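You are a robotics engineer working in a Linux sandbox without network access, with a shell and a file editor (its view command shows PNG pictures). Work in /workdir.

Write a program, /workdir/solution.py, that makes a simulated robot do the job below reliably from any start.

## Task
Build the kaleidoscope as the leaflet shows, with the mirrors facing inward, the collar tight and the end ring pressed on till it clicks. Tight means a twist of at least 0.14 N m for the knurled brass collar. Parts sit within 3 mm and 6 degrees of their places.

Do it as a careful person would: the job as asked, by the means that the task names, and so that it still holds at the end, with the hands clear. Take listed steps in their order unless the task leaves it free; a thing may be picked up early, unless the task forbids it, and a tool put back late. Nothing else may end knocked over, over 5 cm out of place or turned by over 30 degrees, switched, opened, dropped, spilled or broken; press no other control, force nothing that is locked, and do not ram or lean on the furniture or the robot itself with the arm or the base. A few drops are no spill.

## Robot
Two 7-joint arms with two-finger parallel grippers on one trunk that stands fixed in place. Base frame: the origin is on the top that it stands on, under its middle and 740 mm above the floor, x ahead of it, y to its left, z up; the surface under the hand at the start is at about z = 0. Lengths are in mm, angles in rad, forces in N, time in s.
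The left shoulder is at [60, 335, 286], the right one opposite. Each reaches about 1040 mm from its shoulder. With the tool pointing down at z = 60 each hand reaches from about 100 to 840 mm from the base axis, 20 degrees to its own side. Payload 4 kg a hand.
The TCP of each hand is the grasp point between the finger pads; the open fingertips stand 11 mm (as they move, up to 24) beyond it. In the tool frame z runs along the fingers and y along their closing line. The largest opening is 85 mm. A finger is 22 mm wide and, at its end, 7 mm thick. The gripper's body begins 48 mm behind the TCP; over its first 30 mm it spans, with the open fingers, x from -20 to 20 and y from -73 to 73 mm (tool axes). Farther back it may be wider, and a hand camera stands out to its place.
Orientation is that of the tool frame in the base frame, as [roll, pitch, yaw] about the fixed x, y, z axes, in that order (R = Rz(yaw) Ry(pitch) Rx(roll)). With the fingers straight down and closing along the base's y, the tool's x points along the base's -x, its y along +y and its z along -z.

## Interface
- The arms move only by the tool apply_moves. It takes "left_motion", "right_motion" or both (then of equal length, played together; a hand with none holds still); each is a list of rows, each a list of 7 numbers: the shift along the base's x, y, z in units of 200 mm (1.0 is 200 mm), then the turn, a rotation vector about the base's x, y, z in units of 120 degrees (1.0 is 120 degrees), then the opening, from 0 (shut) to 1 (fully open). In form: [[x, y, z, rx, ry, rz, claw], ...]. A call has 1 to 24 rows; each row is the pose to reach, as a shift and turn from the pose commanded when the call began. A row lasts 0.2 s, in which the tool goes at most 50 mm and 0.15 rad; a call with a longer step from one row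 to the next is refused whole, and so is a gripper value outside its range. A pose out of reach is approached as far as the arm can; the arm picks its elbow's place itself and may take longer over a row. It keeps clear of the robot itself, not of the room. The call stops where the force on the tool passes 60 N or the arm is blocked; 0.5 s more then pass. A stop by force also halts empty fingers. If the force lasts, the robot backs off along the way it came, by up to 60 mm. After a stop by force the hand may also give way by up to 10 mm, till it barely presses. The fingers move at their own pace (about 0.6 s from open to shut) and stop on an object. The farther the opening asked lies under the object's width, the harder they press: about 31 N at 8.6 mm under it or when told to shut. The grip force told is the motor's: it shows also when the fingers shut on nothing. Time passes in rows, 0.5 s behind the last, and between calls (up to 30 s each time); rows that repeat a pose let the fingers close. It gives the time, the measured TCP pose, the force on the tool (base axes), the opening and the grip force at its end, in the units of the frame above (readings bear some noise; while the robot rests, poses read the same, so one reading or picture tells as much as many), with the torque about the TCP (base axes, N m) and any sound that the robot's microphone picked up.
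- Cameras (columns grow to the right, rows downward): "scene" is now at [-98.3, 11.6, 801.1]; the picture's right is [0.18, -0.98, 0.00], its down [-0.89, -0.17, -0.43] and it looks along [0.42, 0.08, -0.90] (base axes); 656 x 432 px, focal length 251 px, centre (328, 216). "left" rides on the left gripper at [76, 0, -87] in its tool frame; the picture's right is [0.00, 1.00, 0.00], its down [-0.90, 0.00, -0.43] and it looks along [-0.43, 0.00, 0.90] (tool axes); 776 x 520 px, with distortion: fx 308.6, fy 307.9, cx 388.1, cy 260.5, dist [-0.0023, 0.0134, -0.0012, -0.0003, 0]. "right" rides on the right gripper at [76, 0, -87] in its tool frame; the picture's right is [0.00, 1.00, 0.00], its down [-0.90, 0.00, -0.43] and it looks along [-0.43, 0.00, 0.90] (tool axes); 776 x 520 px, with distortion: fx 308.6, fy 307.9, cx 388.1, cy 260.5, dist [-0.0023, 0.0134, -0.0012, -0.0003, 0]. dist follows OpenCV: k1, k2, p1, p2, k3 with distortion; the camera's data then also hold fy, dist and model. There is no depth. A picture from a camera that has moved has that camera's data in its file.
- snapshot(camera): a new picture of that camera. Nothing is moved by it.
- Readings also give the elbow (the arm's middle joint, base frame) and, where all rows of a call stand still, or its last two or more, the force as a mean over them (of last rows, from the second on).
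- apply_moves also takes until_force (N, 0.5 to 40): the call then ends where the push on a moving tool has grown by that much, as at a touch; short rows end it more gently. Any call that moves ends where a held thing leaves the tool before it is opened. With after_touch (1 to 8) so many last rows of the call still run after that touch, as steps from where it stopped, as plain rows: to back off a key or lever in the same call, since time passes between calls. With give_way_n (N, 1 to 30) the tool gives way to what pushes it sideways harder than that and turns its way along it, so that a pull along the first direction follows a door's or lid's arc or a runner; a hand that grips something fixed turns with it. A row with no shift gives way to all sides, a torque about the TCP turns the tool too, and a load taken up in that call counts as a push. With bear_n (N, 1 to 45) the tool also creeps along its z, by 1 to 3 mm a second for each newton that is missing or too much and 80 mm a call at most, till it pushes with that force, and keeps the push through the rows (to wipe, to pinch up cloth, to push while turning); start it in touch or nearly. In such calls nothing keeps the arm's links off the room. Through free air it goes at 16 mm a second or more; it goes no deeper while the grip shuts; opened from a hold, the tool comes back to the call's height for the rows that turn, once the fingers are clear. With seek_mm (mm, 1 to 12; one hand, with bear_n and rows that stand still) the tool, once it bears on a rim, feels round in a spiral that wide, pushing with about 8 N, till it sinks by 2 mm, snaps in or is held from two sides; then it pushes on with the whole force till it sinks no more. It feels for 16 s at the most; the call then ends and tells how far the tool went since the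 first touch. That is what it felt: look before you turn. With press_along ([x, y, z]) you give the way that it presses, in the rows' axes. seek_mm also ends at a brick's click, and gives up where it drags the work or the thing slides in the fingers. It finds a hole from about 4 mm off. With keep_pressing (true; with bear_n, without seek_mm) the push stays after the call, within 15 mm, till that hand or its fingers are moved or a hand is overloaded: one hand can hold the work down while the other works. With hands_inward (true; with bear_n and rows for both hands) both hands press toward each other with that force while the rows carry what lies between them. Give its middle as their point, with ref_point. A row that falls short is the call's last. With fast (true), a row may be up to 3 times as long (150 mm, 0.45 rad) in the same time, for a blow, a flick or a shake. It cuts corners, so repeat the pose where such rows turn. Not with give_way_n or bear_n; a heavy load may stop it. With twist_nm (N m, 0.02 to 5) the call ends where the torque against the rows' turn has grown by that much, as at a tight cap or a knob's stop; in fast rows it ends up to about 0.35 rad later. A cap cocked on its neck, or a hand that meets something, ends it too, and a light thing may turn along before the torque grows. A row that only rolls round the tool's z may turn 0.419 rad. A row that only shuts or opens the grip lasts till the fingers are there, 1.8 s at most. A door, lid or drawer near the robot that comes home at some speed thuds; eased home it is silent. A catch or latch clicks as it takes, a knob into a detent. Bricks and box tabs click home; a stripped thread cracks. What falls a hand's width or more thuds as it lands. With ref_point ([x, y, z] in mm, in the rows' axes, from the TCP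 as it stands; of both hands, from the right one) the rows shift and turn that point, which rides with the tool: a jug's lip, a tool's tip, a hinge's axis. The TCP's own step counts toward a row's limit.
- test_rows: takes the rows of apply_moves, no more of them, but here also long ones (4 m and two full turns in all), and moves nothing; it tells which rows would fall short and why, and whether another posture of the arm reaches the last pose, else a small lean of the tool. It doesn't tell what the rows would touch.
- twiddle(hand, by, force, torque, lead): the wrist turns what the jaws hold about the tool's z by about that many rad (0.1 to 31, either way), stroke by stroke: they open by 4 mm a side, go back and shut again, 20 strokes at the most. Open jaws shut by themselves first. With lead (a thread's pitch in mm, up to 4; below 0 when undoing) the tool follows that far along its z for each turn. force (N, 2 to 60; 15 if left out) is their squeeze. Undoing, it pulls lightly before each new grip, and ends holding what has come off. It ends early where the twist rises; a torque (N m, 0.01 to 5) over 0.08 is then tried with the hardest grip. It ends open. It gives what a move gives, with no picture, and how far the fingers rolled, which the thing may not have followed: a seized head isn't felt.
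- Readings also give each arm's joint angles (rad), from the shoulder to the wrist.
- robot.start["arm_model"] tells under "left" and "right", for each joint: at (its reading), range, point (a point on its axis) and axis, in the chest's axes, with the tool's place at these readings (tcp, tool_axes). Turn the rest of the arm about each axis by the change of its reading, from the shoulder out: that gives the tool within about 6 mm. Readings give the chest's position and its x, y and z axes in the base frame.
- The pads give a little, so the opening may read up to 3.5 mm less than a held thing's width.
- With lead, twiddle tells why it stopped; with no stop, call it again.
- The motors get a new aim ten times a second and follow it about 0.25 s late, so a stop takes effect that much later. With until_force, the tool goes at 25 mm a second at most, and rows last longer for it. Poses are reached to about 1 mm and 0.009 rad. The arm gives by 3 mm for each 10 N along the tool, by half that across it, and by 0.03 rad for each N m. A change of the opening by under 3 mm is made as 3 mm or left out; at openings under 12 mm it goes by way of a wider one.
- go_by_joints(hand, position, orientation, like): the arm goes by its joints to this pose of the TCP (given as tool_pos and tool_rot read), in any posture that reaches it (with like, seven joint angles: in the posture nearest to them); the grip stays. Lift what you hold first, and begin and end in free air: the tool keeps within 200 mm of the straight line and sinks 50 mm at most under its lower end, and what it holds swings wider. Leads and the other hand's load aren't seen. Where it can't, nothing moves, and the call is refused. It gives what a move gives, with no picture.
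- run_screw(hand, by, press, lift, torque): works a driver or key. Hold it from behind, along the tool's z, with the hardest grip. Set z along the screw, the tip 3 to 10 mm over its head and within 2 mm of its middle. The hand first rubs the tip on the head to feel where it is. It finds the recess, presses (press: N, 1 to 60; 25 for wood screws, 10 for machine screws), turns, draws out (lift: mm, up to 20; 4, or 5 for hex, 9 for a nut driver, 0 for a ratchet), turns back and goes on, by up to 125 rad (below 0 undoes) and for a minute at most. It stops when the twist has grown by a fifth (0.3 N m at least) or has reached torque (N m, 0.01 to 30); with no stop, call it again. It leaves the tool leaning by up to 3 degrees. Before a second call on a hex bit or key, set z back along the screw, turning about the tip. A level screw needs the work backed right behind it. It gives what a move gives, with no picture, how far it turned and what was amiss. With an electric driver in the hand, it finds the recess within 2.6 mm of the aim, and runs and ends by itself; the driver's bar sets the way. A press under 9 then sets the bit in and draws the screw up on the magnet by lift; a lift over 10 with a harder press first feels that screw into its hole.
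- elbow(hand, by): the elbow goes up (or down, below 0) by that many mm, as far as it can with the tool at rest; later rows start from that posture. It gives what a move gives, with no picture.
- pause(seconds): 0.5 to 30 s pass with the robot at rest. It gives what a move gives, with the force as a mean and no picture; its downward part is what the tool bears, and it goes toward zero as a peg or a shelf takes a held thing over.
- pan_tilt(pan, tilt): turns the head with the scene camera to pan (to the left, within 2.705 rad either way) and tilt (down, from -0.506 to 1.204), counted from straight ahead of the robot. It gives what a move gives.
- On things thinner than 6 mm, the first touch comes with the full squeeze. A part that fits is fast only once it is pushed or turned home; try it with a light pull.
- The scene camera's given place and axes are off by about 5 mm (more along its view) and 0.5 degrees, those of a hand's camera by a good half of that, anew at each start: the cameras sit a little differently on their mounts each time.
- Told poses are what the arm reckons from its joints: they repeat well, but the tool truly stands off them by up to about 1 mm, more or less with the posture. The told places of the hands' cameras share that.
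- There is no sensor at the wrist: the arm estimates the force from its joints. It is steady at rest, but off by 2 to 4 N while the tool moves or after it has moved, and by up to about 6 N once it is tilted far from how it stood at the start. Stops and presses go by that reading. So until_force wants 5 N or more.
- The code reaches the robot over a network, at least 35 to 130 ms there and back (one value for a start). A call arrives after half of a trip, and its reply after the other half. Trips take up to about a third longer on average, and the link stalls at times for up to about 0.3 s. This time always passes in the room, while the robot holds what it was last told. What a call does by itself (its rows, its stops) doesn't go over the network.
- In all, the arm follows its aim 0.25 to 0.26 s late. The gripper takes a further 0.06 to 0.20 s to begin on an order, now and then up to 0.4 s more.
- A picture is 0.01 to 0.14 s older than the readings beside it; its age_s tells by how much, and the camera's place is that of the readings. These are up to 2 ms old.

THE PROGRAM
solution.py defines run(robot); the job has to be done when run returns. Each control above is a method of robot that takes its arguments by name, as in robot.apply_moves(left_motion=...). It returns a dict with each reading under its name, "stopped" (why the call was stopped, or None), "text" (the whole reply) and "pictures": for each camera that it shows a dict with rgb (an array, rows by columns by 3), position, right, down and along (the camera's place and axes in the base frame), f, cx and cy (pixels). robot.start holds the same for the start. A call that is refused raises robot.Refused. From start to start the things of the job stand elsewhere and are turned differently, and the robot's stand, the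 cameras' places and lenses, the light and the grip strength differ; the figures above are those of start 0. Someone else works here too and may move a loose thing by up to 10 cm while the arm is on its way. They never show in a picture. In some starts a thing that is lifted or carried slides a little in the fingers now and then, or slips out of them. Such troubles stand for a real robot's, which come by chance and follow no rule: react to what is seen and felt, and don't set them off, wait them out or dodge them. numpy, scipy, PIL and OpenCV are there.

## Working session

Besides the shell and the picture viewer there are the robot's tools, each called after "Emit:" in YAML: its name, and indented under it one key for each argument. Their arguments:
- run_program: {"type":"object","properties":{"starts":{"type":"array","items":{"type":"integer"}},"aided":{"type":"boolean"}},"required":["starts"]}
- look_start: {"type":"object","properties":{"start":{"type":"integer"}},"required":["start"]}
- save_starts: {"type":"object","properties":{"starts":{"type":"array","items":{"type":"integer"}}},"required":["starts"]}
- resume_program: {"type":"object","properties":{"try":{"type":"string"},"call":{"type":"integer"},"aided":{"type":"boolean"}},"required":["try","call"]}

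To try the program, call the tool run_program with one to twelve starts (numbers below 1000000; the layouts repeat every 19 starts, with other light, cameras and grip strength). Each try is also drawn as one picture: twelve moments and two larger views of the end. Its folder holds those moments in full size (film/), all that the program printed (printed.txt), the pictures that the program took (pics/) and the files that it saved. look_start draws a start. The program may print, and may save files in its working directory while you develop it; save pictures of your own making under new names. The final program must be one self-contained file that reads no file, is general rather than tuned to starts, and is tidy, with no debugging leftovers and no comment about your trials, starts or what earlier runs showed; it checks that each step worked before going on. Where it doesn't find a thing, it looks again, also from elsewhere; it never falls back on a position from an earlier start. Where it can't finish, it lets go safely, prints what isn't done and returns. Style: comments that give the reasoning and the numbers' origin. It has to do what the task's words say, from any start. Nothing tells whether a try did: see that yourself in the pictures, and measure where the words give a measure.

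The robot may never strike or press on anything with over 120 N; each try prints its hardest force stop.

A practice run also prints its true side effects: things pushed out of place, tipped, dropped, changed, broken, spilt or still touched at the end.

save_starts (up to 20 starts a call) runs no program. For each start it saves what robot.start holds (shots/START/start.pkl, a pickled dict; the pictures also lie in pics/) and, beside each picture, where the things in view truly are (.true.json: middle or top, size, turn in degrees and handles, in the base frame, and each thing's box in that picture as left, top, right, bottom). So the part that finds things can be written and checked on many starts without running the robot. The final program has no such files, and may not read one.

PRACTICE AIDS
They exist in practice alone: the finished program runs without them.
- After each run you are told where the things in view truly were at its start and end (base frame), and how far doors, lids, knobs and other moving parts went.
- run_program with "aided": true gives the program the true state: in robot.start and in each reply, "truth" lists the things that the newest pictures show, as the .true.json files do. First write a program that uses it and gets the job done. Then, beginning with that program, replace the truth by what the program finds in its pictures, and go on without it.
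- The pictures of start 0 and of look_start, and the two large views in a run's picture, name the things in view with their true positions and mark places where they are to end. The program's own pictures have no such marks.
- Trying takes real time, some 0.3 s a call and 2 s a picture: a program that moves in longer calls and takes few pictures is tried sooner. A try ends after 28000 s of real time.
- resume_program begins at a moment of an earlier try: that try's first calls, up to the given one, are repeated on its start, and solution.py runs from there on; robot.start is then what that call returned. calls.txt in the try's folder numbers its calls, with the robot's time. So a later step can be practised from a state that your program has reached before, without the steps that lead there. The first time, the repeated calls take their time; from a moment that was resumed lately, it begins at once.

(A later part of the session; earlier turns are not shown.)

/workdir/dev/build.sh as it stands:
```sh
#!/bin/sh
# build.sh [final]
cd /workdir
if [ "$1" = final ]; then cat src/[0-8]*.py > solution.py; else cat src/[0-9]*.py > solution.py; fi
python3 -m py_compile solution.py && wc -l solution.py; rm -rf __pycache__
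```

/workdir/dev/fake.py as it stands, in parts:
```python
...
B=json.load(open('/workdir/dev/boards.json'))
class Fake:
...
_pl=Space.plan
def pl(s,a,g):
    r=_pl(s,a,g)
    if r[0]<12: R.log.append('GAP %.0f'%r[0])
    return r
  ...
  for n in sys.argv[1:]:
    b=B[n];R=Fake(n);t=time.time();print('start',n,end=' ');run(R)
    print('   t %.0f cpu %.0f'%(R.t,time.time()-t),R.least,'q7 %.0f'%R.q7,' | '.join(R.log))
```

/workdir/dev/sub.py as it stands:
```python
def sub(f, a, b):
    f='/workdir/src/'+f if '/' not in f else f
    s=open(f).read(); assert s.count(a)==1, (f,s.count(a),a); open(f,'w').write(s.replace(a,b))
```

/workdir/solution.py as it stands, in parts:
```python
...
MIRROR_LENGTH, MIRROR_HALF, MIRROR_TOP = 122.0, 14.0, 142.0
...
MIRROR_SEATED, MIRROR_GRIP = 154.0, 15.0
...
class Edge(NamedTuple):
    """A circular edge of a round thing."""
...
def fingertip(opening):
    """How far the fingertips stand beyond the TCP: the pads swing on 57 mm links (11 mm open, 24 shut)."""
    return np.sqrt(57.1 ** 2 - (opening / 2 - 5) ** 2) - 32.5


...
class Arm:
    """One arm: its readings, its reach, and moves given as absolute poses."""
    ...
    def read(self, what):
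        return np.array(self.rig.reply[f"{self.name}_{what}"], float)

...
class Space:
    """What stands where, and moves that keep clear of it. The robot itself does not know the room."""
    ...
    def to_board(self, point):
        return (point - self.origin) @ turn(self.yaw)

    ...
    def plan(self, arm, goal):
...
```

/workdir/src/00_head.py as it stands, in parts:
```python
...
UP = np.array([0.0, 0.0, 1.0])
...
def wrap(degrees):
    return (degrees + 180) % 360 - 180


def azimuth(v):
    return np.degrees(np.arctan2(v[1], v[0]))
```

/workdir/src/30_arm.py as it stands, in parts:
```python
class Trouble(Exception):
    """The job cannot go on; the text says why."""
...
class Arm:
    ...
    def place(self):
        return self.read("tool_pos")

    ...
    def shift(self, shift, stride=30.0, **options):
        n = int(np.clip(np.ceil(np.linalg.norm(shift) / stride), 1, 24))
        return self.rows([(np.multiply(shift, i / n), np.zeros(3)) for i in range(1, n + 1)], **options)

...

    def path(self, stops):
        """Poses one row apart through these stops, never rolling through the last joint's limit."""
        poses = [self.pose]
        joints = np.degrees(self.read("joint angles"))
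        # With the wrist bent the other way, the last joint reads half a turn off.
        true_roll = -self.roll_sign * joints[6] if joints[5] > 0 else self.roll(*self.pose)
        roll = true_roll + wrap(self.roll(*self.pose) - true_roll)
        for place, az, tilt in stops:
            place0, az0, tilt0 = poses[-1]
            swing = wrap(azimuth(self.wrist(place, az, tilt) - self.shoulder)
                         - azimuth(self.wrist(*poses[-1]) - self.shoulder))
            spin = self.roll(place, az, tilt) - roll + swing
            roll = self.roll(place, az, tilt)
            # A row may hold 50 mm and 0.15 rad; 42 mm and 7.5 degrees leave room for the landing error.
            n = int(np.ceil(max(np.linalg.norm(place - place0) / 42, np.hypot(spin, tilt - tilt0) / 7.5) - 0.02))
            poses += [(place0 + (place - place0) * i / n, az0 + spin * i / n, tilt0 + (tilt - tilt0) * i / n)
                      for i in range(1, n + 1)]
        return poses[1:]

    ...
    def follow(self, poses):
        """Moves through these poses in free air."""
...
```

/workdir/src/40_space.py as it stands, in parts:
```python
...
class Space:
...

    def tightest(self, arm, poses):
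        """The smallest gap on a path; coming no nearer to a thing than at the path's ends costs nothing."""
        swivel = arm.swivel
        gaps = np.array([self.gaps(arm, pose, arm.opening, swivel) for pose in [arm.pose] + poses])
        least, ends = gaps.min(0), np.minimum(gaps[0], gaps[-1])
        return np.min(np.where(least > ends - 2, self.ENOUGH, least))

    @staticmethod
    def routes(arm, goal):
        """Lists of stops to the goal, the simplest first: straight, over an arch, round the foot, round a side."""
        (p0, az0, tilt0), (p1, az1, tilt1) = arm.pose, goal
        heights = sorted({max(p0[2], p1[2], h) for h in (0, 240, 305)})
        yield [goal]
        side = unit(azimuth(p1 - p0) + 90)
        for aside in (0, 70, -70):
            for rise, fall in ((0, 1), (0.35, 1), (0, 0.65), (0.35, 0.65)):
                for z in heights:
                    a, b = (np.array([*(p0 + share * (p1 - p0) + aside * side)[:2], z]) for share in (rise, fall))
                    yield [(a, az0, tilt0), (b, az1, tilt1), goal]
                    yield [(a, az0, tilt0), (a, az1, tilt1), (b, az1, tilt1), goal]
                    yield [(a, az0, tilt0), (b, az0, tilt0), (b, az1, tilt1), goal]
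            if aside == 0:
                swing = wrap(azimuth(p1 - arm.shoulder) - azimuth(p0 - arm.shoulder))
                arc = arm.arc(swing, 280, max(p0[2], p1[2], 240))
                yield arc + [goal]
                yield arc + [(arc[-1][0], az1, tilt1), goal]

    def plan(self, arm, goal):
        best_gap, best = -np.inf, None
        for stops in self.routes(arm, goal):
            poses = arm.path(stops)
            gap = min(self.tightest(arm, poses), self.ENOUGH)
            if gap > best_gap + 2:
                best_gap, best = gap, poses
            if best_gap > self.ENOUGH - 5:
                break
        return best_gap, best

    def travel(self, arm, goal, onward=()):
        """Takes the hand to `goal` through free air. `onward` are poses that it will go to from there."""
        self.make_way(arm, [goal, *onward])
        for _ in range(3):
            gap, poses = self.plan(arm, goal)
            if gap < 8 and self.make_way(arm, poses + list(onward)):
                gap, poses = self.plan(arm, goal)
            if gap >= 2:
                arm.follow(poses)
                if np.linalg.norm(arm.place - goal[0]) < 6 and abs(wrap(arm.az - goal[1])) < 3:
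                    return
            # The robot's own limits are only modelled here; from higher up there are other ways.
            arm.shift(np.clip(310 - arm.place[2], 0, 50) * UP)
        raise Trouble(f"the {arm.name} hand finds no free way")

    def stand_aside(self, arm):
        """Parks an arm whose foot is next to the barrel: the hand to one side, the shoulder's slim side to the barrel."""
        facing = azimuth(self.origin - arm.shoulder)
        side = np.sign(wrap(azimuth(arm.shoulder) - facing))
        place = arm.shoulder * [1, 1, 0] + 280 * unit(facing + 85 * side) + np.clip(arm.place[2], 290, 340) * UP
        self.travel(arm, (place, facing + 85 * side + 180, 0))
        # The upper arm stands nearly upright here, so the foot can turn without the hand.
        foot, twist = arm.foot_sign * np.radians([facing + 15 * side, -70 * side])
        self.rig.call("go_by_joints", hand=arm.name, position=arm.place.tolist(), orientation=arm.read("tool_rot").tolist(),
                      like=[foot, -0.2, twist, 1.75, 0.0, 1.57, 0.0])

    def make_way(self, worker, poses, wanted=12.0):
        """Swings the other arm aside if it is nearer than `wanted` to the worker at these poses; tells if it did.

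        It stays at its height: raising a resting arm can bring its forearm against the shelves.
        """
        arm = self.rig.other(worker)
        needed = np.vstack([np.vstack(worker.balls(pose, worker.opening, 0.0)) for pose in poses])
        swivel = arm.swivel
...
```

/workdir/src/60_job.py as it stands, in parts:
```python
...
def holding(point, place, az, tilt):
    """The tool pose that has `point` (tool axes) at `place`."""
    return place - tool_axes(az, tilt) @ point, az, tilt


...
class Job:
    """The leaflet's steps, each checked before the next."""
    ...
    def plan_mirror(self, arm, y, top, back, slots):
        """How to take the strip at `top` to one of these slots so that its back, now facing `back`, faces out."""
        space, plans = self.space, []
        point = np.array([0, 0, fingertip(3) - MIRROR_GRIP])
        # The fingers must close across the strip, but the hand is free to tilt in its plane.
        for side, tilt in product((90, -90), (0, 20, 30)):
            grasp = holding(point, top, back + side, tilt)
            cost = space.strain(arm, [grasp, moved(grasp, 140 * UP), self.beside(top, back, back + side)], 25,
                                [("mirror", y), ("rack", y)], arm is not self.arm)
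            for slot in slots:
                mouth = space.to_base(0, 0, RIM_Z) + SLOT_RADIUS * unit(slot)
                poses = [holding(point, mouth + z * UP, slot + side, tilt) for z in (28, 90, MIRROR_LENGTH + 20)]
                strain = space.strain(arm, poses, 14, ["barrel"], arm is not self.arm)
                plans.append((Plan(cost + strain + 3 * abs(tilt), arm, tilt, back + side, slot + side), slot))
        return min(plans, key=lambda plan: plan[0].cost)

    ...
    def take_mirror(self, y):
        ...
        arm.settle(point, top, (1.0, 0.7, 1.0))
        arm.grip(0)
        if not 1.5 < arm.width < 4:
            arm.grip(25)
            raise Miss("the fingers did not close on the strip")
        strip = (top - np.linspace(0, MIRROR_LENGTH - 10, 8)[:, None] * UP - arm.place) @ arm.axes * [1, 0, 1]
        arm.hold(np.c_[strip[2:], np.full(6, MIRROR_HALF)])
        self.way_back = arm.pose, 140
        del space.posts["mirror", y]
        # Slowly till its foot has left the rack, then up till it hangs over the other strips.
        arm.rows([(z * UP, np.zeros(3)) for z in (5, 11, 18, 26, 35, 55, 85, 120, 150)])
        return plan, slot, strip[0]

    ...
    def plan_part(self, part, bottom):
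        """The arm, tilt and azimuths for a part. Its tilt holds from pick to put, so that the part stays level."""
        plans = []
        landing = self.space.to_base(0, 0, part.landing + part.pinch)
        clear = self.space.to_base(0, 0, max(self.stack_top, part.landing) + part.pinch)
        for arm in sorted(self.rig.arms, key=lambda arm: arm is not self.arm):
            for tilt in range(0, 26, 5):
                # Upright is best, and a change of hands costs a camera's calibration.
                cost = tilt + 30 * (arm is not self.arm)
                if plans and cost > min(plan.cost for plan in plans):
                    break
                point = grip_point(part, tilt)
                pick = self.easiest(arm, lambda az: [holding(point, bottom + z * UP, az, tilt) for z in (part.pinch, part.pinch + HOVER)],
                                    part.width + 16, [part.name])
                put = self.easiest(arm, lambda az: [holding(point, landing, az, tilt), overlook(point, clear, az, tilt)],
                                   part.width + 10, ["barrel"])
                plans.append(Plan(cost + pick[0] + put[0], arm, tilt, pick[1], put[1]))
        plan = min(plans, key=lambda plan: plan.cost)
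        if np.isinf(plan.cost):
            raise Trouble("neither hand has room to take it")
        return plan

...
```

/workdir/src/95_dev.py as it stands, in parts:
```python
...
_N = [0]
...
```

```bash
cd /workdir; head -52 runs/024_start2/printed.txt | cut -c1-230; sed -n 34,38p runs/024_start2/calls.txt; ls runs/024_start2/film
```

```text
    find_board (array([ 190., -295.]), np.float64(0.0), np.float32(1.421108)) 
    plan_mirror left cost 16 tilt 0 pick 90 put 150 slot 60 
    plan_mirror left cost 111 tilt 20 pick 90 put 270 slot 180 
    plan_mirror left cost 61 tilt 0 pick -90 put 210 slot 300 
    plan_mirror right cost 41 tilt 0 pick 90 put 150 slot 60 
    plan_mirror right cost inf tilt 0 pick 90 put 270 slot 180 
    plan_mirror right cost 54 tilt 0 pick -90 put 210 slot 300 
#1 R t4 n15 [ 155.9 -593.1  333.7] az-249.9 tl-0.2 roll0 q7 -2 sw4 [-43.  -5.  25. 106.   2.  78.] F [-0.3, 1.3, -0.5] w 85.1
#2 R t7 go_by_joints [ 156.  -592.8  333.5] az-249.9 tl-0.3 roll0 q7 -15 sw18 [  2. -13.  60. 107.  11.  80.] F [1.1, -0.4, -1.8] w 85.1
#3 L t10 n10 [ 215.4 -294.7  275. ] az-0.1 tl0.2 roll-104 q7 104 sw-4  F [-0.5, -0.6, 0.0] w 85.1
#4 snap left
#5 L t12 n3 [ 252.1 -319.5  185.1] az-0.1 tl-0.2 roll-107 q7 107 sw-5  F [1.1, 1.0, 1.0] w 85.1
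#6 snap left
#7 L t13 n2 [ 211.  -253.   194.4] az0.0 tl-0.2 roll-105 q7 105 sw-2  F [-2.3, 0.4, 1.5] w 85.1
#8 snap left
#9 L t17 n14 [ 215.6 -223.3  225.9] az-254.8 tl-0.2 roll-1 q7 11 sw14  F [0.5, 0.1, -0.2] w 85.1
#10 snap left
#11 L t21 n16 [ 190.2 -328.5  184.3] az-134.7 tl0.3 roll124 q7 -111 sw36  F [-0.7, 0.5, 0.0] w 85.1
#12 snap left
#13 L t23 elbow [ 189.8 -328.5  184.7] az-135.0 tl0.4 roll124 q7 -116 sw20 [ 85.  59.  26.  35. -23.  89.] F [-0.9, 0.7, 0.3] w 85.1 left hand out of reach, approached as far as the arm can: row 1
#14 L t28 n20 [ 150.7 -294.8  281.8] az-150.2 tl11.8 roll106 q7 -98 sw17  F [-0.8, 2.0, 0.2] w 85.1
#15 snap left
    calibrate [-1.37  2.25 -6.09] [-5.42  2.11  2.11] [ 190.44 -299.44  142.  ] 0.13
        [ 190.58 -298.7   132.  ] q0.99 g0.20
        [ 190.18 -298.83  137.  ] q1.00 g-0.31
        [ 189.62 -297.93  137.  ] q1.00 g-0.35
        [ 189.91 -300.11  137.  ] q1.00 g-0.27
        [ 192.01 -299.78  137.  ] q1.00 g-0.35
        [ 190.47 -299.88  137.  ] q1.00 g-0.20 
    slot_direction 60.00 
    plan_mirror left cost 9 tilt 0 pick 90 put 150 slot 60 
#16 L t32 n17 [ 195.3 -177.9  205.7] az-269.9 tl0.1 roll-15 q7 16 sw-0  F [-0.7, 0.1, 1.2] w 24.9
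#17 snap left
    find_strip [-0.06  0.08  0.  ] 
    shows_blue True 
#18 L t33 n2 [ 165.4 -195.3  176.2] az-269.7 tl0.2 roll-11 q7 12 sw-0  F [-0.4, 2.1, 0.3] w 24.9
#19 L t35 n7 uf6 [ 166.  -193.9  152.1] az-269.7 tl0.1 roll-11 q7 13 sw1  F [-0.1, 0.3, -0.3] w 24.9
    settle #19 err [ 0.61 -0.6   0.61] 
#20 L t36 n1 [ 165.9 -193.8  151.9] az-269.8 tl0.1 roll-11 q7 13 sw1  F [-0.3, 0.4, -0.2] w 2.9
#21 L t39 n9 [ 165.9 -193.4  302.1] az-269.7 tl0.1 roll-11 q7 12 sw-0  F [-1.3, 0.5, 0.5] w 2.9
#22 L t41 n8 [ 195.8 -290.   293.6] az-210.0 tl-0.0 roll48 q7 -44 sw9  F [0.7, 1.6, 2.0] w 2.9
#23 snap left
    strip_in_hand top [0.71 0.   9.9 ] -> (array([  1.36,  -0.33, 133.4 ]), np.float64(0.30233117863734454)) 
    fit_round [ 190.67 -299.45  142.  ] q0.97 g-0.01 d [ 0.24 -0.01] 
#25 L t45 n9 uf5 [ 194.8 -288.6  277.2] az-210.2 tl-0.2 roll48 q7 -43 sw10  F [0.1, 0.1, -0.2] w 2.9
    settle #25 err [-0.04 -0.07 -0.19] 
#26 L t48 n12 uf5 [ 194.5 -288.5  271.1] az-210.1 tl-0.2 roll48 q7 -43 sw10  F [0.5, 0.8, -0.5] w 2.9
#27 L t52 n19 uf7 [ 194.5 -288.7  178.4] az-210.2 tl-0.2 roll48 q7 -41 sw10  F [0.6, -1.2, -0.6] w 2.9
#28 L t54 n1 [ 194.5 -288.7  178.4] az-210.2 tl-0.2 roll48 q7 -41 sw10  F [0.4, -0.8, -0.4] w 14.1
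#29 L t54 n1 [ 194.2 -288.7  208.3] az-210.1 tl-0.3 roll48 q7 -42 sw10  F [1.6, -1.3, 0.2] w 14.1
#30 snap left
    find_strip [-0.23  0.26  0.  ] 
34 61.8 s apply_moves
35 63.0 s apply_moves
36 65.0 s apply_moves
37 66.0 s apply_moves
38 66.9 s apply_moves
00_0s.png
01_7s.png
02_13s.png
03_21s.png
04_28s.png
05_33s.png
06_45s.png
07_53s.png
08_59s.png
09_65s.png
10_72s.png
11_73s.png
```

```bash
cd /workdir; python3 - <<'EOF'
exec(open('/workdir/dev/sub.py').read())
sub('60_job.py','''        del space.posts["mirror", y]
''','''        space.posts.pop(("mirror", y), None)
''')
sub('60_job.py','''        point = np.array([0, 0, fingertip(3) - MIRROR_GRIP])
        grasp = holding(point, top, plan.pick, plan.tilt)
''','''        space.posts["mirror", y] = (*space.to_board(top)[:2], MIRROR_HALF, MIRROR_TOP)
        point = np.array([0, 0, fingertip(3) - MIRROR_GRIP])
        grasp = holding(point, top, plan.pick, plan.tilt)
''')
s=open('src/95_dev.py').read()
s+='''
_attempt = Job.attempt
_STEP = [0]
RESUME = None
def _attempt2(self, step, *a):
    n = _STEP[0]; _STEP[0] += 1
    if RESUME:
        st = _pk.loads(RESUME)
        if n < st['step']: return
        if n == st['step']:
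            _N[0] = st['call']
            self.space = Space.__new__(Space); self.space.__dict__.update(st['space'], rig=self.rig)
            for arm, d in zip(self.rig.arms, st['arms']): arm.__dict__.update(d)
            self.arm = self.rig.arms[st['arm'] == 'right']
            self.stack = tuple(Edge(*e) for e in st['stack'][0]), st['stack'][1]
            self.slots = st['slots']
    if self.arm:
        st = dict(step=n, call=_N[0], space={k: v for k, v in self.space.__dict__.items() if k != 'rig'},
                  arms=[{k: v for k, v in arm.__dict__.items() if k != 'rig'} for arm in self.rig.arms],
                  arm=self.arm.name, stack=([tuple(e) for e in self.stack[0]], self.stack[1]), slots=self.slots)
        _pk.dump(st, open('state_%d_%d.pkl' % (n, _N[0]), 'wb'))
    print('=== step', n, 'after call', _N[0])
    return _attempt(self, step, *a)
Job.attempt = _attempt2
_arm_init = Arm.__init__
def _arm_init2(self, rig, name):
    if RESUME:
        self.rig = rig; self.__dict__.update(_pk.loads(RESUME)['arms'][name == 'right'])
    else: _arm_init(self, rig, name)
Arm.__init__ = _arm_init2
'''
open('src/95_dev.py','w').write(s)
open('dev/build.sh','w').write('''#!/bin/sh
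# build.sh [final | STATE.pkl [extra.py]]
cd /workdir
if [ "$1" = final ]; then cat src/[0-8]*.py > solution.py; else cat src/[0-9]*.py > solution.py
  if [ -n "$1" ] && [ "$1" != - ]; then python3 -c "import sys;print('RESUME =',open(sys.argv[1],'rb').read())" $1 >> solution.py; fi
  if [ -n "$2" ]; then cat $2 >> solution.py; fi
fi
python3 -m py_compile solution.py && wc -l solution.py; rm -rf __pycache__
''')
EOF
dev/build.sh
```

```text
1490 solution.py
```

Emit:
run_program:
  starts: [2]

```text
start 2: the program ran to its end; ended at 395 s after 165 calls; force stops 0; side effects: none; picture: runs/025_start2/film.png
truly, at the start (base frame, mm): mirror strip middle [165.0, -65.0, 81.0], turned -90.0 degrees; mirror strip middle [165.0, -130.0, 81.0], turned -90.0 degrees; mirror strip middle [165.0, -195.0, 81.0], turned -90.0 degrees; frosted round pane middle [260.0, -415.0, 40.0], turned 0.0 degrees; knurled brass collar middle [270.0, -130.0, 35.0], turned 0.0 degrees; red end ring middle [260.0, -510.0, 32.0], turned 0.0 degrees; kaleidoscope leaflet middle [483.0, -409.0, 133.0], turned -94.0 degrees
truly, at the end (base frame, mm): mirror strip middle [179.0, -300.0, 93.0], turned 91.0 degrees; mirror strip middle [197.0, -310.0, 93.0], turned -149.0 degrees; mirror strip middle [196.0, -290.0, 93.0], turned -29.0 degrees; clear round pane middle [169.0, -417.0, 40.0], turned -10.0 degrees; glass chip dish middle [170.0, -510.0, 28.0], turned 0.0 degrees; frosted round pane middle [260.0, -415.0, 40.0], turned 0.0 degrees; knurled brass collar middle [190.0, -300.0, 150.0], turned -179.0 degrees; red end ring middle [260.0, -510.0, 32.0], turned 0.0 degrees; kaleidoscope barrel middle [190.0, -300.0, 81.0], turned -89.0 degrees;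 kaleidoscope work board middle [225.0, -300.0, 24.0], turned -90.0 degrees; kaleidoscope leaflet middle [483.0, -409.0, 133.0], turned -94.0 degrees
gap 18 rows 24 [1.9s]
#149 L t348 n22 [ 171.1 -390.1  167.5] az-135.1 tl15.0 roll121 q7 -116 sw6  F [-1.2, -1.7, 0.4] w 60.0
#150 L t349 n2 [ 170.  -414.6  104.8] az-135.1 tl15.0 roll121 q7 -117 sw5  F [-1.9, -0.1, 0.2] w 60.0
#151 snap left
    spot clear pane [ 170.29 -414.28   38.  ] q0.94 g-0.11 board [ -20.34 -114.83   38.  ] 
#152 L t352 n9 uf6 [ 168.8 -415.5   60.2] az-135.1 tl15.0 roll121 q7 -115 sw6  F [-2.0, 0.0, 1.7] w 60.0
    settle #153 err [-0.09 -0.22  0.19] 
#154 L t356 n1 [ 169.2 -415.4   61.3] az-134.7 tl15.1 roll122 q7 -116 sw6  F [-1.4, 0.1, 3.0] w 44.1
#155 L t357 n3 [ 169.2 -414.8  104.9] az-134.7 tl15.0 roll122 q7 -117 sw5  F [-1.1, 0.2, -0.2] w 44.1
    plan gap -18 rows 60 [4.4s]
#156 L t363 n2 [ 169.6 -414.8  154.9] az-134.7 tl14.9 roll122 q7 -120 sw4  F [-2.0, 1.3, 0.3] w 43.5
    plan gap -12 rows 60 [5.0s]
#157 L t370 n2 [ 169.2 -413.6  195.9] az-134.7 tl15.2 roll122 q7 -124 sw-27  F [-1.3, 0.9, 1.0] w 43.5 left hand out of reach, approached as far as the arm can: row 2 (row 2: joint 4 at its end (1 is at the shoulder); short by 9.0 mm and 0.0 rad)
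    plan gap -6 rows 60 [5.5s]
#158 L t377 n2 [ 168.1 -411.2  212.1] az-134.5 tl15.4 roll122 q7 -125 sw-37  F [-0.7, -1.0, 0.6] w 43.5 left hand out of reach, approached as far as the arm can: row 1 (row 1: joint 4 at its end (1 is at the shoulder); short by 9.0 mm and 0.0 rad)
Stopped at clear pane: the left hand finds no free way. Not done: clear pane, chip dish, frosted pane, end ring.
#159 L t378 n1 [ 167.5 -410.2  221.4] az-134.4 tl15.5 roll122 q7 -125 sw-19  F [-0.4, -1.1, 0.1] w 43.5 left hand out of reach, approached as far as the arm can: row 1 (row 1: joint 4 at its end (1 is at the shoulder); short by 8.0 mm and 0.0 rad)
#160 L t381 n8 [ 134.7 -182.4  289.9] az-134.6 tl15.7 roll119 q7 -107 sw7  F [-0.4, -1.3, -1.5] w 43.5
#161 L t385 n12 [ 169.  -416.5  107.6] az-134.7 tl15.3 roll122 q7 -116 sw12  F [0.5, -0.2, -0.9] w 43.1
#162 L t388 n9 uf5 [ 169.1 -416.1   62.1] az-134.7 tl15.3 roll122 q7 -114 sw12  F [0.4, -0.5, 1.8] w 43.1
#163 L t389 n1 [ 169.1 -416.1   62. ] az-134.7 tl15.3 roll122 q7 -114 sw12  F [0.3, -0.4, 1.7] w 57.2
#164 L t392 n6 [ 168.3 -414.4  201.3] az-134.5 tl15.3 roll122 q7 -124 sw-18  F [-0.5, -1.3, 1.5] w 57.2 left hand out of reach, approached as far as the arm can: row 6 (row 6: joint 4 at its end (1 is at the shoulder); short by 29.0 mm and 0.0 rad)
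#165 L t394 n9 [ 134.4 -182.   289.6] az-134.5 tl15.4 roll119 q7 -104 sw13  F [0.0, 0.8, 0.6] w 57.2
```

```bash
cd /workdir; sed -n '52,175p' runs/025_start2/printed.txt | cut -c1-200 | grep -v "twiddle\|n1[67] " ; ls runs/025_start2
```

```text
#38 L t68 n19 uf7 [ 195.1 -289.1  178.8] az-209.9 tl-0.2 roll48 q7 -40 sw14  F [0.5, 1.0, 0.6] w 2.9
#39 L t69 n1 [ 195.1 -289.   178.9] az-209.9 tl-0.2 roll48 q7 -40 sw14  F [0.5, 1.1, 0.8] w 14.1
#40 L t70 n1 [ 195.1 -288.6  209.8] az-210.0 tl-0.1 roll48 q7 -40 sw14  F [-1.9, -0.5, 2.3] w 14.1
#41 snap left
    find_strip [-0.35  0.04  0.  ] 
=== step 3 after call 41
    plan_mirror left cost 65 tilt 0 pick -90 put 210 slot 300 
#43 snap left
    find_strip [-0.28 -0.13  0.  ] 
    shows_blue True 
#44 L t75 n2 [ 165.1 -129.3  177.1] az-90.1 tl-0.1 roll167 q7 -140 sw28  F [0.0, -0.9, 0.9] w 24.9
#45 L t77 n7 uf6 [ 164.7 -129.3  150.6] az-90.0 tl-0.2 roll167 q7 -139 sw29  F [-0.9, 0.0, -1.5] w 24.9
    settle #45 err [ 0.09 -0.28 -0.89] 
#46 L t78 n1 [ 164.5 -129.4  150.9] az-90.1 tl-0.1 roll167 q7 -139 sw29  F [-1.0, 0.0, -1.3] w 2.9
#47 L t81 n9 [ 164.3 -129.5  301.1] az-90.1 tl-0.2 roll167 q7 -146 sw28  F [1.0, 1.8, -0.1] w 2.9
#48 L t83 n8 [ 196.2 -308.8  292.3] az-149.7 tl-0.1 roll108 q7 -102 sw26  F [-0.8, 1.6, -0.4] w 2.9
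#49 snap left
    strip_in_hand top [0.22 0.   8.9 ] -> (array([  0.24,  -0.41, 131.29]), np.float64(0.011242964509728354)) 
    fit_round [ 190.74 -299.24  142.  ] q0.90 g0.01 d [0.31 0.17] 
#50 L t86 n9 uf5 [ 195.9 -309.6  275.9] az-149.6 tl-0.1 roll108 q7 -101 sw26  F [-0.4, -0.1, 0.4] w 2.9
    settle #53 err [0.08 0.04 0.21] 
#54 L t92 n12 uf5 [ 195.8 -309.7  268.4] az-149.6 tl-0.1 roll108 q7 -101 sw26  F [0.0, 0.4, 2.0] w 2.9
#55 L t97 n18 uf7 [ 196.2 -309.3  179.1] az-149.6 tl-0.1 roll108 q7 -96 sw28  F [0.3, 1.2, 1.8] w 2.9
#56 L t98 n1 [ 196.3 -309.4  179.4] az-149.6 tl-0.1 roll108 q7 -96 sw28  F [0.3, 1.2, 2.0] w 14.1
#57 L t99 n1 [ 196.1 -310.   209.3] az-149.6 tl-0.1 roll108 q7 -97 sw27  F [-0.2, 0.1, 1.4] w 14.1
#58 snap left
    find_strip [-0.41  0.09  0.  ] 
=== step 4 after call 58
    plan_mirror left cost 101 tilt 20 pick 90 put 270 slot 180 
#60 snap left
    find_strip [-0.61 -1.31  0.  ] 
    shows_blue True 
#61 L t105 n3 [165.6 -68.5 175.7] az-269.8 tl20.0 roll-12 q7 16 sw6  F [-1.4, 1.3, 1.9] w 24.9
#62 L t107 n7 uf6 [166.4 -68.2 150.7] az-269.8 tl20.0 roll-12 q7 16 sw6  F [-1.0, 0.4, 2.8] w 24.9
    settle #62 err [ 0.11 -0.04 -0.22] 
#63 L t108 n1 [166.2 -68.1 150.6] az-269.8 tl20.0 roll-12 q7 16 sw6  F [-1.7, 0.4, 2.6] w 2.9
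#64 L t110 n9 [166.5 -68.4 236.9] az-269.8 tl19.7 roll-12 q7 16 sw5  F [-0.8, 0.8, -0.6] w 0.0 stopped in row 8 (left hand): the held thing left the tool; the commanded pose is now the measured one
#65 L t111 n1 [166.4 -68.2 236.8] az-269.8 tl19.9 roll-12 q7 16 sw5  F [-1.0, 1.1, -0.6] w 12.7
!!! MISS it slipped out of the fingers
#66 L t112 n1 [166.4 -68.2 236.8] az-269.8 tl19.9 roll-12 q7 16 sw5  F [-1.0, 1.1, -0.6] w 12.7
    plan_mirror left cost 101 tilt 20 pick 90 put 270 slot 180 
#67 L t113 n3 [195.4 -49.  205.1] az-269.9 tl-0.1 roll-20 q7 24 sw3  F [-1.9, 1.1, 1.4] w 24.9
#68 snap left
    find_strip [-0.3  -1.15  0.  ] 
    shows_blue True 
#69 L t115 n3 [165.9 -67.4 176.4] az-269.8 tl20.0 roll-12 q7 15 sw5  F [-2.0, 0.8, 1.6] w 24.9
#70 L t117 n7 uf6 [166.1 -68.  150.4] az-269.7 tl20.0 roll-12 q7 16 sw6  F [-0.2, 2.5, 1.3] w 24.9
    settle #70 err [-0.    0.1  -0.52] 
#71 L t118 n1 [166.  -68.1 150.5] az-269.8 tl19.9 roll-12 q7 16 sw5  F [-1.1, 2.1, 1.3] w 2.9
#72 L t120 n9 [166.4 -67.6 300.9] az-269.7 tl19.9 roll-12 q7 16 sw5  F [-1.0, 1.2, 0.0] w 2.9
#73 L t126 n22 [ 177.9 -277.9  293.3] az-104.9 tl19.9 roll149 q7 -127 sw27  F [-0.2, 0.1, -0.4] w 2.9
#74 L t127 n2 [ 179.2 -295.4  292.2] az-90.1 tl20.5 roll167 q7 -143 sw32  F [1.2, -0.5, 0.2] w 2.9
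#75 snap left
    strip_in_hand top [-0.26 -0.    9.13] -> (array([ 41.87,   0.08, 123.95]), np.float64(20.150201870732612)) 
    fit_round [ 190.34 -299.02  142.  ] q0.74 g0.07 d [-0.1   0.39] 
#78 L t132 n9 uf5 [ 178.2 -296.3  275.6] az-90.2 tl19.9 roll167 q7 -142 sw32  F [-0.7, -0.6, -0.7] w 2.9
    settle #85 err [-0.06  0.03  0.1 ] 
#86 L t143 n12 uf5 [ 178.5 -296.4  271.7] az-90.2 tl19.9 roll167 q7 -142 sw32  F [0.5, 1.5, 0.0] w 2.9 TOUCH
#87 L t144 n1 [ 178.6 -296.2  290.2] az-90.2 tl19.9 roll167 q7 -143 sw32  F [-0.3, 0.4, -0.8] w 2.9
#88 L t145 n1 [ 178.8 -296.3  293.6] az-89.7 tl19.9 roll168 q7 -144 sw32  F [-0.7, 0.0, -0.6] w 2.9
#89 snap left
    strip_in_hand top [-0.26 -0.    9.13] -> (array([ 42.06,   0.57, 124.16]), np.float64(20.19968602070444)) 
    fit_round [ 190.42 -299.11  142.  ] q0.74 g0.02 d [-0.01  0.3 ] 
#90 L t148 n10 uf5 [ 177.8 -296.6  275. ] az-89.7 tl19.9 roll168 q7 -143 sw32  F [-0.3, -0.4, -0.6] w 2.9
    settle #97 err [ 0.03 -0.04 -0.67] 
#98 L t160 n12 uf5 [ 178.4 -296.6  272.2] az-89.7 tl19.9 roll168 q7 -143 sw31  F [-1.5, -0.2, 0.8] w 2.9 TOUCH
#99 L t160 n1 [ 177.9 -296.2  289.8] az-89.7 tl19.8 roll168 q7 -144 sw31  F [-1.0, 0.1, 0.2] w 2.9
#100 L t162 n1 [ 179.4 -296.5  294.2] az-90.0 tl20.1 roll167 q7 -144 sw31  F [-1.2, -0.2, 0.5] w 2.9
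#101 snap left
    strip_in_hand top [-0.26 -0.    9.13] -> (array([ 41.92,   0.35, 124.41]), np.float64(20.097379232394786)) 
    fit_round [ 190.25 -298.96  142.  ] q0.75 g-0.03 d [-0.18  0.44] 
#102 L t164 n10 uf5 [ 178.  -295.6  275.7] az-90.0 tl20.1 roll167 q7 -142 sw31  F [0.0, 0.1, 0.8] w 2.9
    settle #107 err [ 0.23  0.1  -0.14] 
#108 L t174 n12 uf5 [ 178.4 -295.4  268.4] az-90.1 tl20.1 roll167 q7 -142 sw30  F [-0.4, -0.3, -1.0] w 2.9
#109 L t179 n18 uf7 [ 178.1 -295.8  181.3] az-90.1 tl20.1 roll167 q7 -135 sw29  F [-0.7, -0.6, -0.9] w 2.9
#110 L t180 n1 [ 179.1 -295.3  181.5] az-90.1 tl20.1 roll167 q7 -135 sw29  F [-0.9, -0.3, -0.3] w 14.1
#111 L t181 n1 [ 177.9 -295.1  210.5] az-90.1 tl20.1 roll167 q7 -138 sw30  F [-0.2, 0.1, 0.3] w 14.1
#112 snap left
    find_strip [ 0.95 -0.2   0.  ] 
=== step 5 after call 112
    plan_part collar cost 11 left tilt 0 pick 255 put 75 
#113 L t184 n6 [ 270.2 -129.3   90.7] az-104.7 tl0.2 roll141 q7 -111 sw29  F [-0.3, 0.3, 1.0] w 72.4
#114 snap left
    spot collar [ 270.33 -129.9    20.  ] q0.89 g-0.17 board [ 80.19 169.37  20.  ] 
#115 L t187 n9 uf6 [ 270.8 -129.8   45.9] az-104.6 tl0.2 roll141 q7 -109 sw28  F [0.1, 0.3, 1.0] w 72.4
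    settle #115 err [-0.19  0.43  0.14] 
#116 L t188 n1 [ 270.8 -130.3   46.1] az-105.1 tl0.2 roll140 q7 -109 sw28  F [-0.7, 0.6, 1.1] w 55.7
#117 L t190 n3 [ 270.5 -129.8   91.2] az-105.1 tl0.1 roll140 q7 -111 sw28  F [-0.3, 1.2, -1.5] w 55.7
#118 L t195 n22 [ 208.2 -245.2  195.8] az-269.3 tl0.0 roll-14 q7 15 sw0  F [-0.6, 1.2, -1.9] w 55.7
#119 L t196 n2 [ 202.  -255.6  205.1] az74.8 tl0.1 roll-29 q7 29 sw-3  F [-0.3, 1.2, -0.6] w 55.7
#120 snap left
    fit_round [ 190.56 -299.45  142.  ] q0.90 g-0.10 d [ 0.13 -0.04] 
    fit_held q0.83 d [ 1.96 -0.6  -3.42] tilt 2.7 
#121 L t197 n2 [ 190.  -299.3  192.1] az74.9 tl-0.0 roll-27 q7 27 sw-3  F [0.5, 0.6, -0.8] w 55.7
    settle #123 err [-0.1  -0.23 -0.3 ] 
#124 L t205 n24 uf8 [ 189.9 -299.6  165.9] az74.9 tl-0.1 roll-27 q7 27 sw-2  F [-3.6, -0.1, 0.9] w 55.3 TOUCH
    land_part bottom 139.8 (landing 139.5) 
#125 L t206 n1 [ 191.2 -298.9  166. ] az74.9 tl-0.1 roll-27 q7 27 sw-2  F [-2.3, 0.9, -0.3] w 65.9
#126 L t212 n22 [ 189.9 -299.8  164.9] az-125.5 tl0.1 roll133 q7 -120 sw25  F [-0.7, 0.0, 0.8] w 69.9
#127 L t212 n1 [ 190.4 -299.3  165.4] az-118.2 tl-0.4 roll140 q7 -127 sw27  F [-1.1, -0.2, -0.2] w 69.9
#129 L t226 n20 [ 189.8 -298.9  164.6] az-118.3 tl0.4 roll140 q7 -131 sw17  F [0.1, 0.9, 1.1] w 70.5
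#131 L t240 n20 [ 190.1 -299.5  164. ] az-118.1 tl-0.0 roll140 q7 -133 sw13  F [-2.4, -0.2, 0.9] w 69.5
#133 L t253 n20 [ 190.3 -300.   163.9] az-117.8 tl-0.0 roll141 q7 -133 sw12  F [-0.4, 1.6, 1.0] w 70.5
#135 L t266 n20 [ 190.6 -299.3  162.3] az-118.3 tl0.1 roll140 q7 -133 sw12  F [0.9, 0.2, -0.1] w 70.5
#137 L t280 n20 [ 190.1 -299.1  162.4] az-117.9 tl0.2 roll140 q7 -133 sw12  F [-0.2, 0.2, -0.4] w 69.5
#139 L t293 n20 [ 190.8 -299.6  161.8] az-118.1 tl0.1 roll140 q7 -133 sw11  F [0.7, 0.8, -0.1] w 70.5
#141 L t307 n20 [ 190.8 -298.6  159.8] az-118.4 tl0.1 roll140 q7 -133 sw11  F [-0.1, 0.1, -1.1] w 70.5
#143 L t321 n5 [ 190.7 -299.3  161.3] az-118.2 tl0.1 roll140 q7 -133 sw11  F [-2.0, -0.3, 0.6] w 68.8
#145 L t334 n1 [ 190.4 -298.6  185.7] az-127.2 tl0.1 roll131 q7 -125 sw9  F [-0.8, -0.2, 0.1] w 69.9
#146 L t339 n22 [ 181.9 -265.1  269.2] az-254.9 tl-0.1 roll4 q7 -6 sw-9  F [-0.5, -0.2, 1.1] w 69.9
#147 L t340 n1 [ 180.9 -264.4  226.4] az-254.9 tl0.1 roll4 q7 -7 sw-9  F [0.9, 0.1, -0.2] w 69.9
#148 snap left
    fit_round [ 190.59 -299.23  135.  ] q0.81 g-0.11 d [0.03 0.22] 
calls.txt
film
film.png
pics
printed.txt
solution.py
state_2_16.pkl
state_3_41.pkl
state_4_58.pkl
state_5_112.pkl
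state_6_148.pkl
vision.pkl
```

```bash
cd /workdir; sed -n '22,51p;175,180p' runs/025_start2/printed.txt | cut -c1-200; grep -n "plan_part" runs/025_start2/printed.txt
```

```text
#13 L t25 elbow [ 188.5 -328.5  185.1] az-135.3 tl0.1 roll124 q7 -111 sw35 [ 90.  60.  42.  36. -36.  91.] F [0.9, 0.8, 0.0] w 85.1 left hand out of reach, approached as far as the arm can: row 1
#14 L t29 n8 [ 151.3 -294.8  283.7] az-150.0 tl12.1 roll106 q7 -94 sw27  F [-0.3, 0.6, 2.1] w 85.1
#15 snap left
#16 L t30 elbow [ 151.3 -294.4  283.4] az-150.0 tl12.1 roll106 q7 -96 sw21 [ 86.  46.  29.  46. -33.  91.] F [-0.3, 0.5, 1.5] w 85.1 left hand out of reach, approached as far as the arm can: row 1
    calibrate [-1.43  2.64 -6.23] [-3.31  2.69  0.82] [ 190.44 -299.41  142.  ] 0.09
        [ 190.67 -298.74  132.  ] q1.00 g0.19
        [ 190.13 -298.65  137.  ] q1.00 g-0.29
        [ 189.51 -297.78  137.  ] q1.00 g-0.35
        [ 188.78 -300.04  132.  ] q1.00 g0.30
        [ 191.98 -299.69  137.  ] q1.00 g-0.32
        [ 190.3  -300.12  137.  ] q1.00 g-0.19 
    slot_direction 60.10 
=== step 2 after call 16
    plan_mirror left cost 9 tilt 0 pick 90 put 150 slot 60 
#17 L t35 n17 [ 193.8 -178.7  203.9] az-269.9 tl0.0 roll-15 q7 18 sw3  F [-0.6, -0.1, 0.2] w 24.9
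#18 snap left
    find_strip [-0.07 -0.04  0.  ] 
    shows_blue True 
#19 L t36 n1 [ 166.2 -194.7  177.5] az-269.8 tl-0.0 roll-11 q7 15 sw3  F [-0.2, -0.2, 0.0] w 24.9
#20 L t38 n7 uf6 [ 164.  -194.6  151.3] az-269.9 tl0.0 roll-11 q7 16 sw4  F [-0.3, 1.0, -0.3] w 24.9
    settle #22 err [-0.08 -0.31 -0.59] 
#23 L t42 n1 [ 165.5 -194.6  150.8] az-269.9 tl0.0 roll-11 q7 16 sw4  F [-0.2, 0.4, 0.6] w 2.9
#24 L t44 n9 [ 165.7 -194.3  302. ] az-269.8 tl-0.1 roll-11 q7 14 sw3  F [-0.3, 0.1, -0.1] w 2.9
#25 L t46 n8 [ 195.9 -289.4  292.2] az-209.8 tl0.3 roll48 q7 -43 sw14  F [-0.9, 1.4, 0.4] w 2.9
#26 snap left
    strip_in_hand top [-0.08  0.    8.8 ] -> (array([  0.94,   0.01, 132.29]), np.float64(0.47785594233738243)) 
    fit_round [ 190.49 -299.51  142.  ] q0.96 g0.02 d [ 0.05 -0.1 ] 
#31 L t54 n8 uf5 [ 194.4 -288.4  277.1] az-209.9 tl-0.3 roll48 q7 -42 sw13  F [1.7, -0.4, 0.8] w 2.9
    settle #36 err [ 0.28 -0.09 -0.78] 
#37 L t63 n12 uf5 [ 194.8 -288.4  269.2] az-209.9 tl-0.2 roll48 q7 -42 sw13  F [-0.4, 0.4, 0.4] w 2.9
    fit_round [ 190.59 -299.23  135.  ] q0.81 g-0.11 d [0.03 0.22] 
=== step 6 after call 148
    plan_part clear pane cost 46 left tilt 15 pick 225 put 315 [0.5s]
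    plan gap 18 rows 24 [1.9s]
#149 L t348 n22 [ 171.1 -390.1  167.5] az-135.1 tl15.0 roll121 q7 -116 sw6  F [-1.2, -1.7, 0.4] w 60.0
#150 L t349 n2 [ 170.  -414.6  104.8] az-135.1 tl15.0 roll121 q7 -117 sw5  F [-1.9, -0.1, 0.2] w 60.0
134:    plan_part collar cost 11 left tilt 0 pick 255 put 75 
177:    plan_part clear pane cost 46 left tilt 15 pick 225 put 315 [0.5s]
```

```bash
cd /workdir; python3 - <<'EOF'
exec(open('/workdir/dev/sub.py').read())
s=open('src/40_space.py').read()
a=s.index('    def tightest(');b=s.index('    def stand_aside(')
s=s[:a]+'''    @staticmethod
    def routes(arm, goal):
        """Lists of stops to the goal, the simplest first: straight, over an arch, round the foot, then at random."""
        (p0, az0, tilt0), (p1, az1, tilt1) = arm.pose, goal

        def by_way_of(a, b):
            """The hand turns between the two points, at the first or at the second."""
            yield [(a, az0, tilt0), (b, az1, tilt1), goal]
            yield [(a, az0, tilt0), (a, az1, tilt1), (b, az1, tilt1), goal]
            yield [(a, az0, tilt0), (b, az0, tilt0), (b, az1, tilt1), goal]

        yield [goal]
        for shares, z in product(((0, 1), (0.35, 1), (0, 0.65), (0.35, 0.65)), sorted({max(p0[2], p1[2], z) for z in (0, 240, 305)})):
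            yield from by_way_of(*(np.array([*(p0 + share * (p1 - p0))[:2], z]) for share in shares))
        arc = arm.arc(wrap(azimuth(p1 - arm.shoulder) - azimuth(p0 - arm.shoulder)), 280, max(p0[2], p1[2], 240))
        yield arc + [goal]
        yield arc + [(arc[-1][0], az1, tilt1), goal]
        for _ in range(200):
            yield from by_way_of(*(np.array([*arm.random.normal(p[:2], 60), arm.random.uniform(p[2], max(p[2], 305))])
                                   for p in (p0, p1)))

    def plan(self, arm, goal):
        """(smallest gap, poses) of a good way to the goal. Coming no nearer to a thing than at its ends costs nothing."""
        swivel = arm.swivel
        ends = np.minimum(*(self.gaps(arm, pose, arm.opening, swivel) for pose in (arm.pose, goal)))
        best_gap, best = -np.inf, None
        for tried, stops in enumerate(self.routes(arm, goal)):
            least = self.ENOUGH
            for pose in arm.path(stops, 2):
                gaps = self.gaps(arm, pose, arm.opening, swivel)
                least = gaps.min(initial=least, where=gaps < ends - 2)
                if least < best_gap + 2:
                    break
            else:
                best_gap, best = least, stops
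            # The longer the search, the less room will do.
            if best_gap > self.ENOUGH - 5 - tried / 50:
                break
        return best_gap, arm.path(best)

    def travel(self, arm, goal, onward=()):
        """Takes the hand to `goal` through free air. `onward` are poses that it will go to from there."""
        self.make_way(arm, [goal, *onward])
        for _ in range(3):
            gap, poses = self.plan(arm, goal)
            if gap < 8 and self.make_way(arm, poses + list(onward)):
                gap, poses = self.plan(arm, goal)
            if gap < 2:
                continue
            arm.follow(poses)
            if np.linalg.norm(arm.place - goal[0]) < 6 and abs(wrap(arm.az - goal[1])) < 3:
                return
            # The robot's own limits are only modelled here; from higher up there are other ways.
            arm.shift(np.clip(310 - arm.place[2], 0, 40) * UP)
        raise Trouble(f"the {arm.name} hand finds no free way")

'''+s[b:]
open('src/40_space.py','w').write(s)
sub('30_arm.py','''    def path(self, stops):
        """Poses one row apart through these stops, never rolling through the last joint's limit."""''','''    def path(self, stops, density=1):
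        """Poses through these stops, `density` to a row, never rolling through the last joint's limit."""''')
sub('30_arm.py',"n = int(np.ceil(max(","n = density * int(np.ceil(max(")
sub('/workdir/dev/fake.py',"r=_pl(s,a,g)\n    if r[0]<12: R.log.append('GAP %.0f'%r[0])","t=time.time();r=_pl(s,a,g)\n    if r[0]<12 or time.time()-t>1: R.log.append('GAP %.0f %.0fs'%(r[0],time.time()-t))")
sub('/workdir/dev/fake.py',"b=B[n];R=Fake(n)","n,*d=n.split(',');b=np.array(B[n])+([float(x) for x in d] or 0);R=Fake(n)")
EOF
python3 dev/fake.py 0 5 2 2,.44,.6,0 2,1,1,0 9,-1,-1,0 9,1,-1,0 9,-1,1,0 15,.5,.5,0| cut -c1-420
```

```text
start 0 The kaleidoscope is built.
   t 288 cpu 3 [ 25.  99.  99.  40. 184.  44. 161. 144.] q7 147 m l t0 c4 | m l t0 c7 | m l t0 c13 | colla l t0 c0 | twiddle 150 from roll 90 | clear l t5 c7 | chip  l t0 c2 | frost l t0 c0 | end r l t0 c1
start 5 The kaleidoscope is built.
   t 290 cpu 3 [ 26.  99.  99.  44. 184.  47.  97. 232.] q7 151 m l t0 c4 | m l t0 c8 | m l t0 c14 | colla l t0 c0 | twiddle 150 from roll 70 | clear l t20 c22 | chip  l t15 c18 | frost l t0 c0 | end r l t0 c0
start 2 The kaleidoscope is built.
   t 359 cpu 6 [ 5. 99. 99.  9. 16. 71.  8. 22.] q7 167 JOINTS | m l t0 c7 | m l t0 c67 | m l t20 c107 | colla l t0 c11 | twiddle 120 from roll 140 | clear r t25 c55 | WAY [113.  86. 290.] | clear r t25 c36 | chip  r t25 c32 | frost r t5 c11 | end r r t0 c8
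start 2 The kaleidoscope is built.
   t 363 cpu 10 [ 3. 99. 99.  9. 16. 74.  3. 14.] q7 167 JOINTS | m l t0 c7 | m l t0 c65 | m l t20 c103 | colla l t0 c11 | twiddle 120 from roll 140 | clear l t15 c54 | GAP 3 4s | chip  r t25 c55 | WAY [121.  87. 290.] | chip  r t25 c34 | frost r t5 c10 | end r r t0 c7
start 2 The kaleidoscope is built.
   t 363 cpu 11 [ 4. 99. 99.  9. 16. 74.  5. 15.] q7 167 JOINTS | m l t0 c7 | m l t0 c63 | m l t20 c100 | colla l t0 c11 | twiddle 120 from roll 140 | clear l t15 c50 | GAP 16 1s | GAP 4 3s | chip  r t25 c55 | WAY [121.  88. 290.] | chip  r t25 c34 | frost r t5 c9 | end r r t0 c5
start 9 The kaleidoscope is built.
   t 359 cpu 6 [ 4. 99. 99.  8. 15. 71.  4. 21.] q7 165 JOINTS | m l t0 c7 | m l t0 c71 | m l t20 c119 | colla l t0 c11 | twiddle 120 from roll 140 | clear r t25 c55 | WAY [113.  86. 290.] | clear r t25 c36 | chip  r t25 c33 | frost r t5 c12 | end r r t0 c12
start 9 The kaleidoscope is built.
   t 354 cpu 6 [ 7. 99. 99.  8. 15. 72. 10. 22.] q7 165 JOINTS | m l t0 c7 | m l t0 c72 | m l t20 c106 | colla l t0 c11 | twiddle 120 from roll 140 | clear r t25 c55 | WAY [114.  86. 290.] | clear r t25 c36 | chip  r t25 c32 | frost r t5 c10 | end r r t0 c5
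start 9 The kaleidoscope is built.
   t 361 cpu 6 [ 5. 99. 99.  8. 15. 71.  5. 21.] q7 165 JOINTS | m l t0 c7 | m l t0 c62 | m l t20 c109 | colla l t0 c12 | twiddle 120 from roll 140 | clear r t25 c55 | WAY [113.  86. 290.] | clear r t25 c36 | chip  r t25 c32 | frost r t5 c11 | end r r t0 c9
start 15 The kaleidoscope is built.
   t 363 cpu 5 [ 6. 99. 99.  9. 13. 71. 10. 23.] q7 174 JOINTS | ELBOW | m l t0 c7 | m l t0 c65 | m l t20 c104 | colla l t0 c11 | twiddle 120 from roll 140 | clear r t25 c55 | WAY [114.  86. 290.] | clear r t25 c36 | chip  r t25 c32 | frost r t5 c10 | end r r t0 c6
```

```bash
cd /workdir; sed -i 's/cost = tilt + 30 \* (arm is not self.arm)/cost = tilt + 15 * (arm is not self.arm)/' src/60_job.py; python3 dev/fake.py 0 1 5 6 11 25 27 2,.44,.6,0 2,1,1,0 | cut -c1-420
```

```text
start 0 The kaleidoscope is built.
   t 288 cpu 3 [ 25.  99.  99.  40. 184.  44. 161. 144.] q7 147 m l t0 c4 | m l t0 c7 | m l t0 c13 | colla l t0 c0 | twiddle 150 from roll 90 | clear l t5 c7 | chip  l t0 c2 | frost l t0 c0 | end r l t0 c1
start 1 The kaleidoscope is built.
   t 288 cpu 3 [ 26.  99.  99.  40. 185.  44. 161.  36.] q7 150 m l t0 c4 | m l t0 c7 | m l t0 c13 | colla l t0 c0 | twiddle 150 from roll 90 | clear l t5 c7 | chip  l t0 c2 | frost l t0 c0 | end r l t0 c1
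start 5 The kaleidoscope is built.
   t 290 cpu 3 [ 26.  99.  99.  44. 184.  47.  97. 232.] q7 151 m l t0 c4 | m l t0 c8 | m l t0 c14 | colla l t0 c0 | twiddle 150 from roll 70 | clear l t20 c22 | chip  l t15 c18 | frost l t0 c0 | end r l t0 c0
start 6 The kaleidoscope is built.
   t 290 cpu 3 [ 25.  99.  99.  44. 184.  46.  94.  39.] q7 149 m l t0 c4 | m l t0 c8 | m l t0 c14 | colla l t0 c0 | twiddle 150 from roll 70 | clear l t20 c23 | chip  l t15 c18 | frost l t0 c0 | end r l t0 c0
start 11 The kaleidoscope is built.
   t 290 cpu 4 [ 25.  99.  99.  44. 184.  47.  94.  25.] q7 155 m l t0 c4 | m l t0 c8 | m l t0 c14 | colla l t0 c0 | twiddle 150 from roll 70 | clear l t20 c23 | chip  l t15 c18 | frost l t0 c0 | end r l t0 c0
start 25 The kaleidoscope is built.
   t 290 cpu 6 [ 26.  99.  99.  44. 184.  47.  97. 222.] q7 156 m l t0 c4 | m l t0 c8 | m l t0 c14 | colla l t0 c0 | twiddle 150 from roll 70 | clear l t20 c22 | chip  l t15 c18 | frost l t0 c0 | end r l t0 c0
start 27 The kaleidoscope is built.
   t 290 cpu 6 [ 25.  99.  99.  44. 185.  46.  94.  24.] q7 152 m l t0 c4 | m l t0 c8 | m l t0 c14 | colla l t0 c0 | twiddle 150 from roll 70 | clear l t20 c23 | chip  l t15 c18 | frost l t0 c0 | end r l t0 c0
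start 2 The kaleidoscope is built.
   t 355 cpu 9 [ 6. 99. 99.  9. 16. 72. 10. 21.] q7 167 JOINTS | m l t0 c7 | m l t0 c65 | m l t20 c103 | colla l t0 c11 | twiddle 120 from roll 140 | clear r t25 c40 | WAY [114.  86. 290.] | clear r t25 c36 | chip  r t25 c32 | frost r t5 c10 | end r r t0 c7
start 2 The kaleidoscope is built.
   t 355 cpu 9 [ 7. 99. 99.  9. 16. 66. 12. 19.] q7 167 JOINTS | m l t0 c7 | m l t0 c63 | m l t20 c100 | colla l t0 c11 | twiddle 120 from roll 140 | clear r t25 c40 | WAY [110.  85. 290.] | clear r t25 c36 | chip  r t25 c32 | frost r t5 c9 | end r r t0 c5
```

```bash
cd /workdir; dev/build.sh runs/025_start2/state_6_148.pkl
```

```text
1494 solution.py
```

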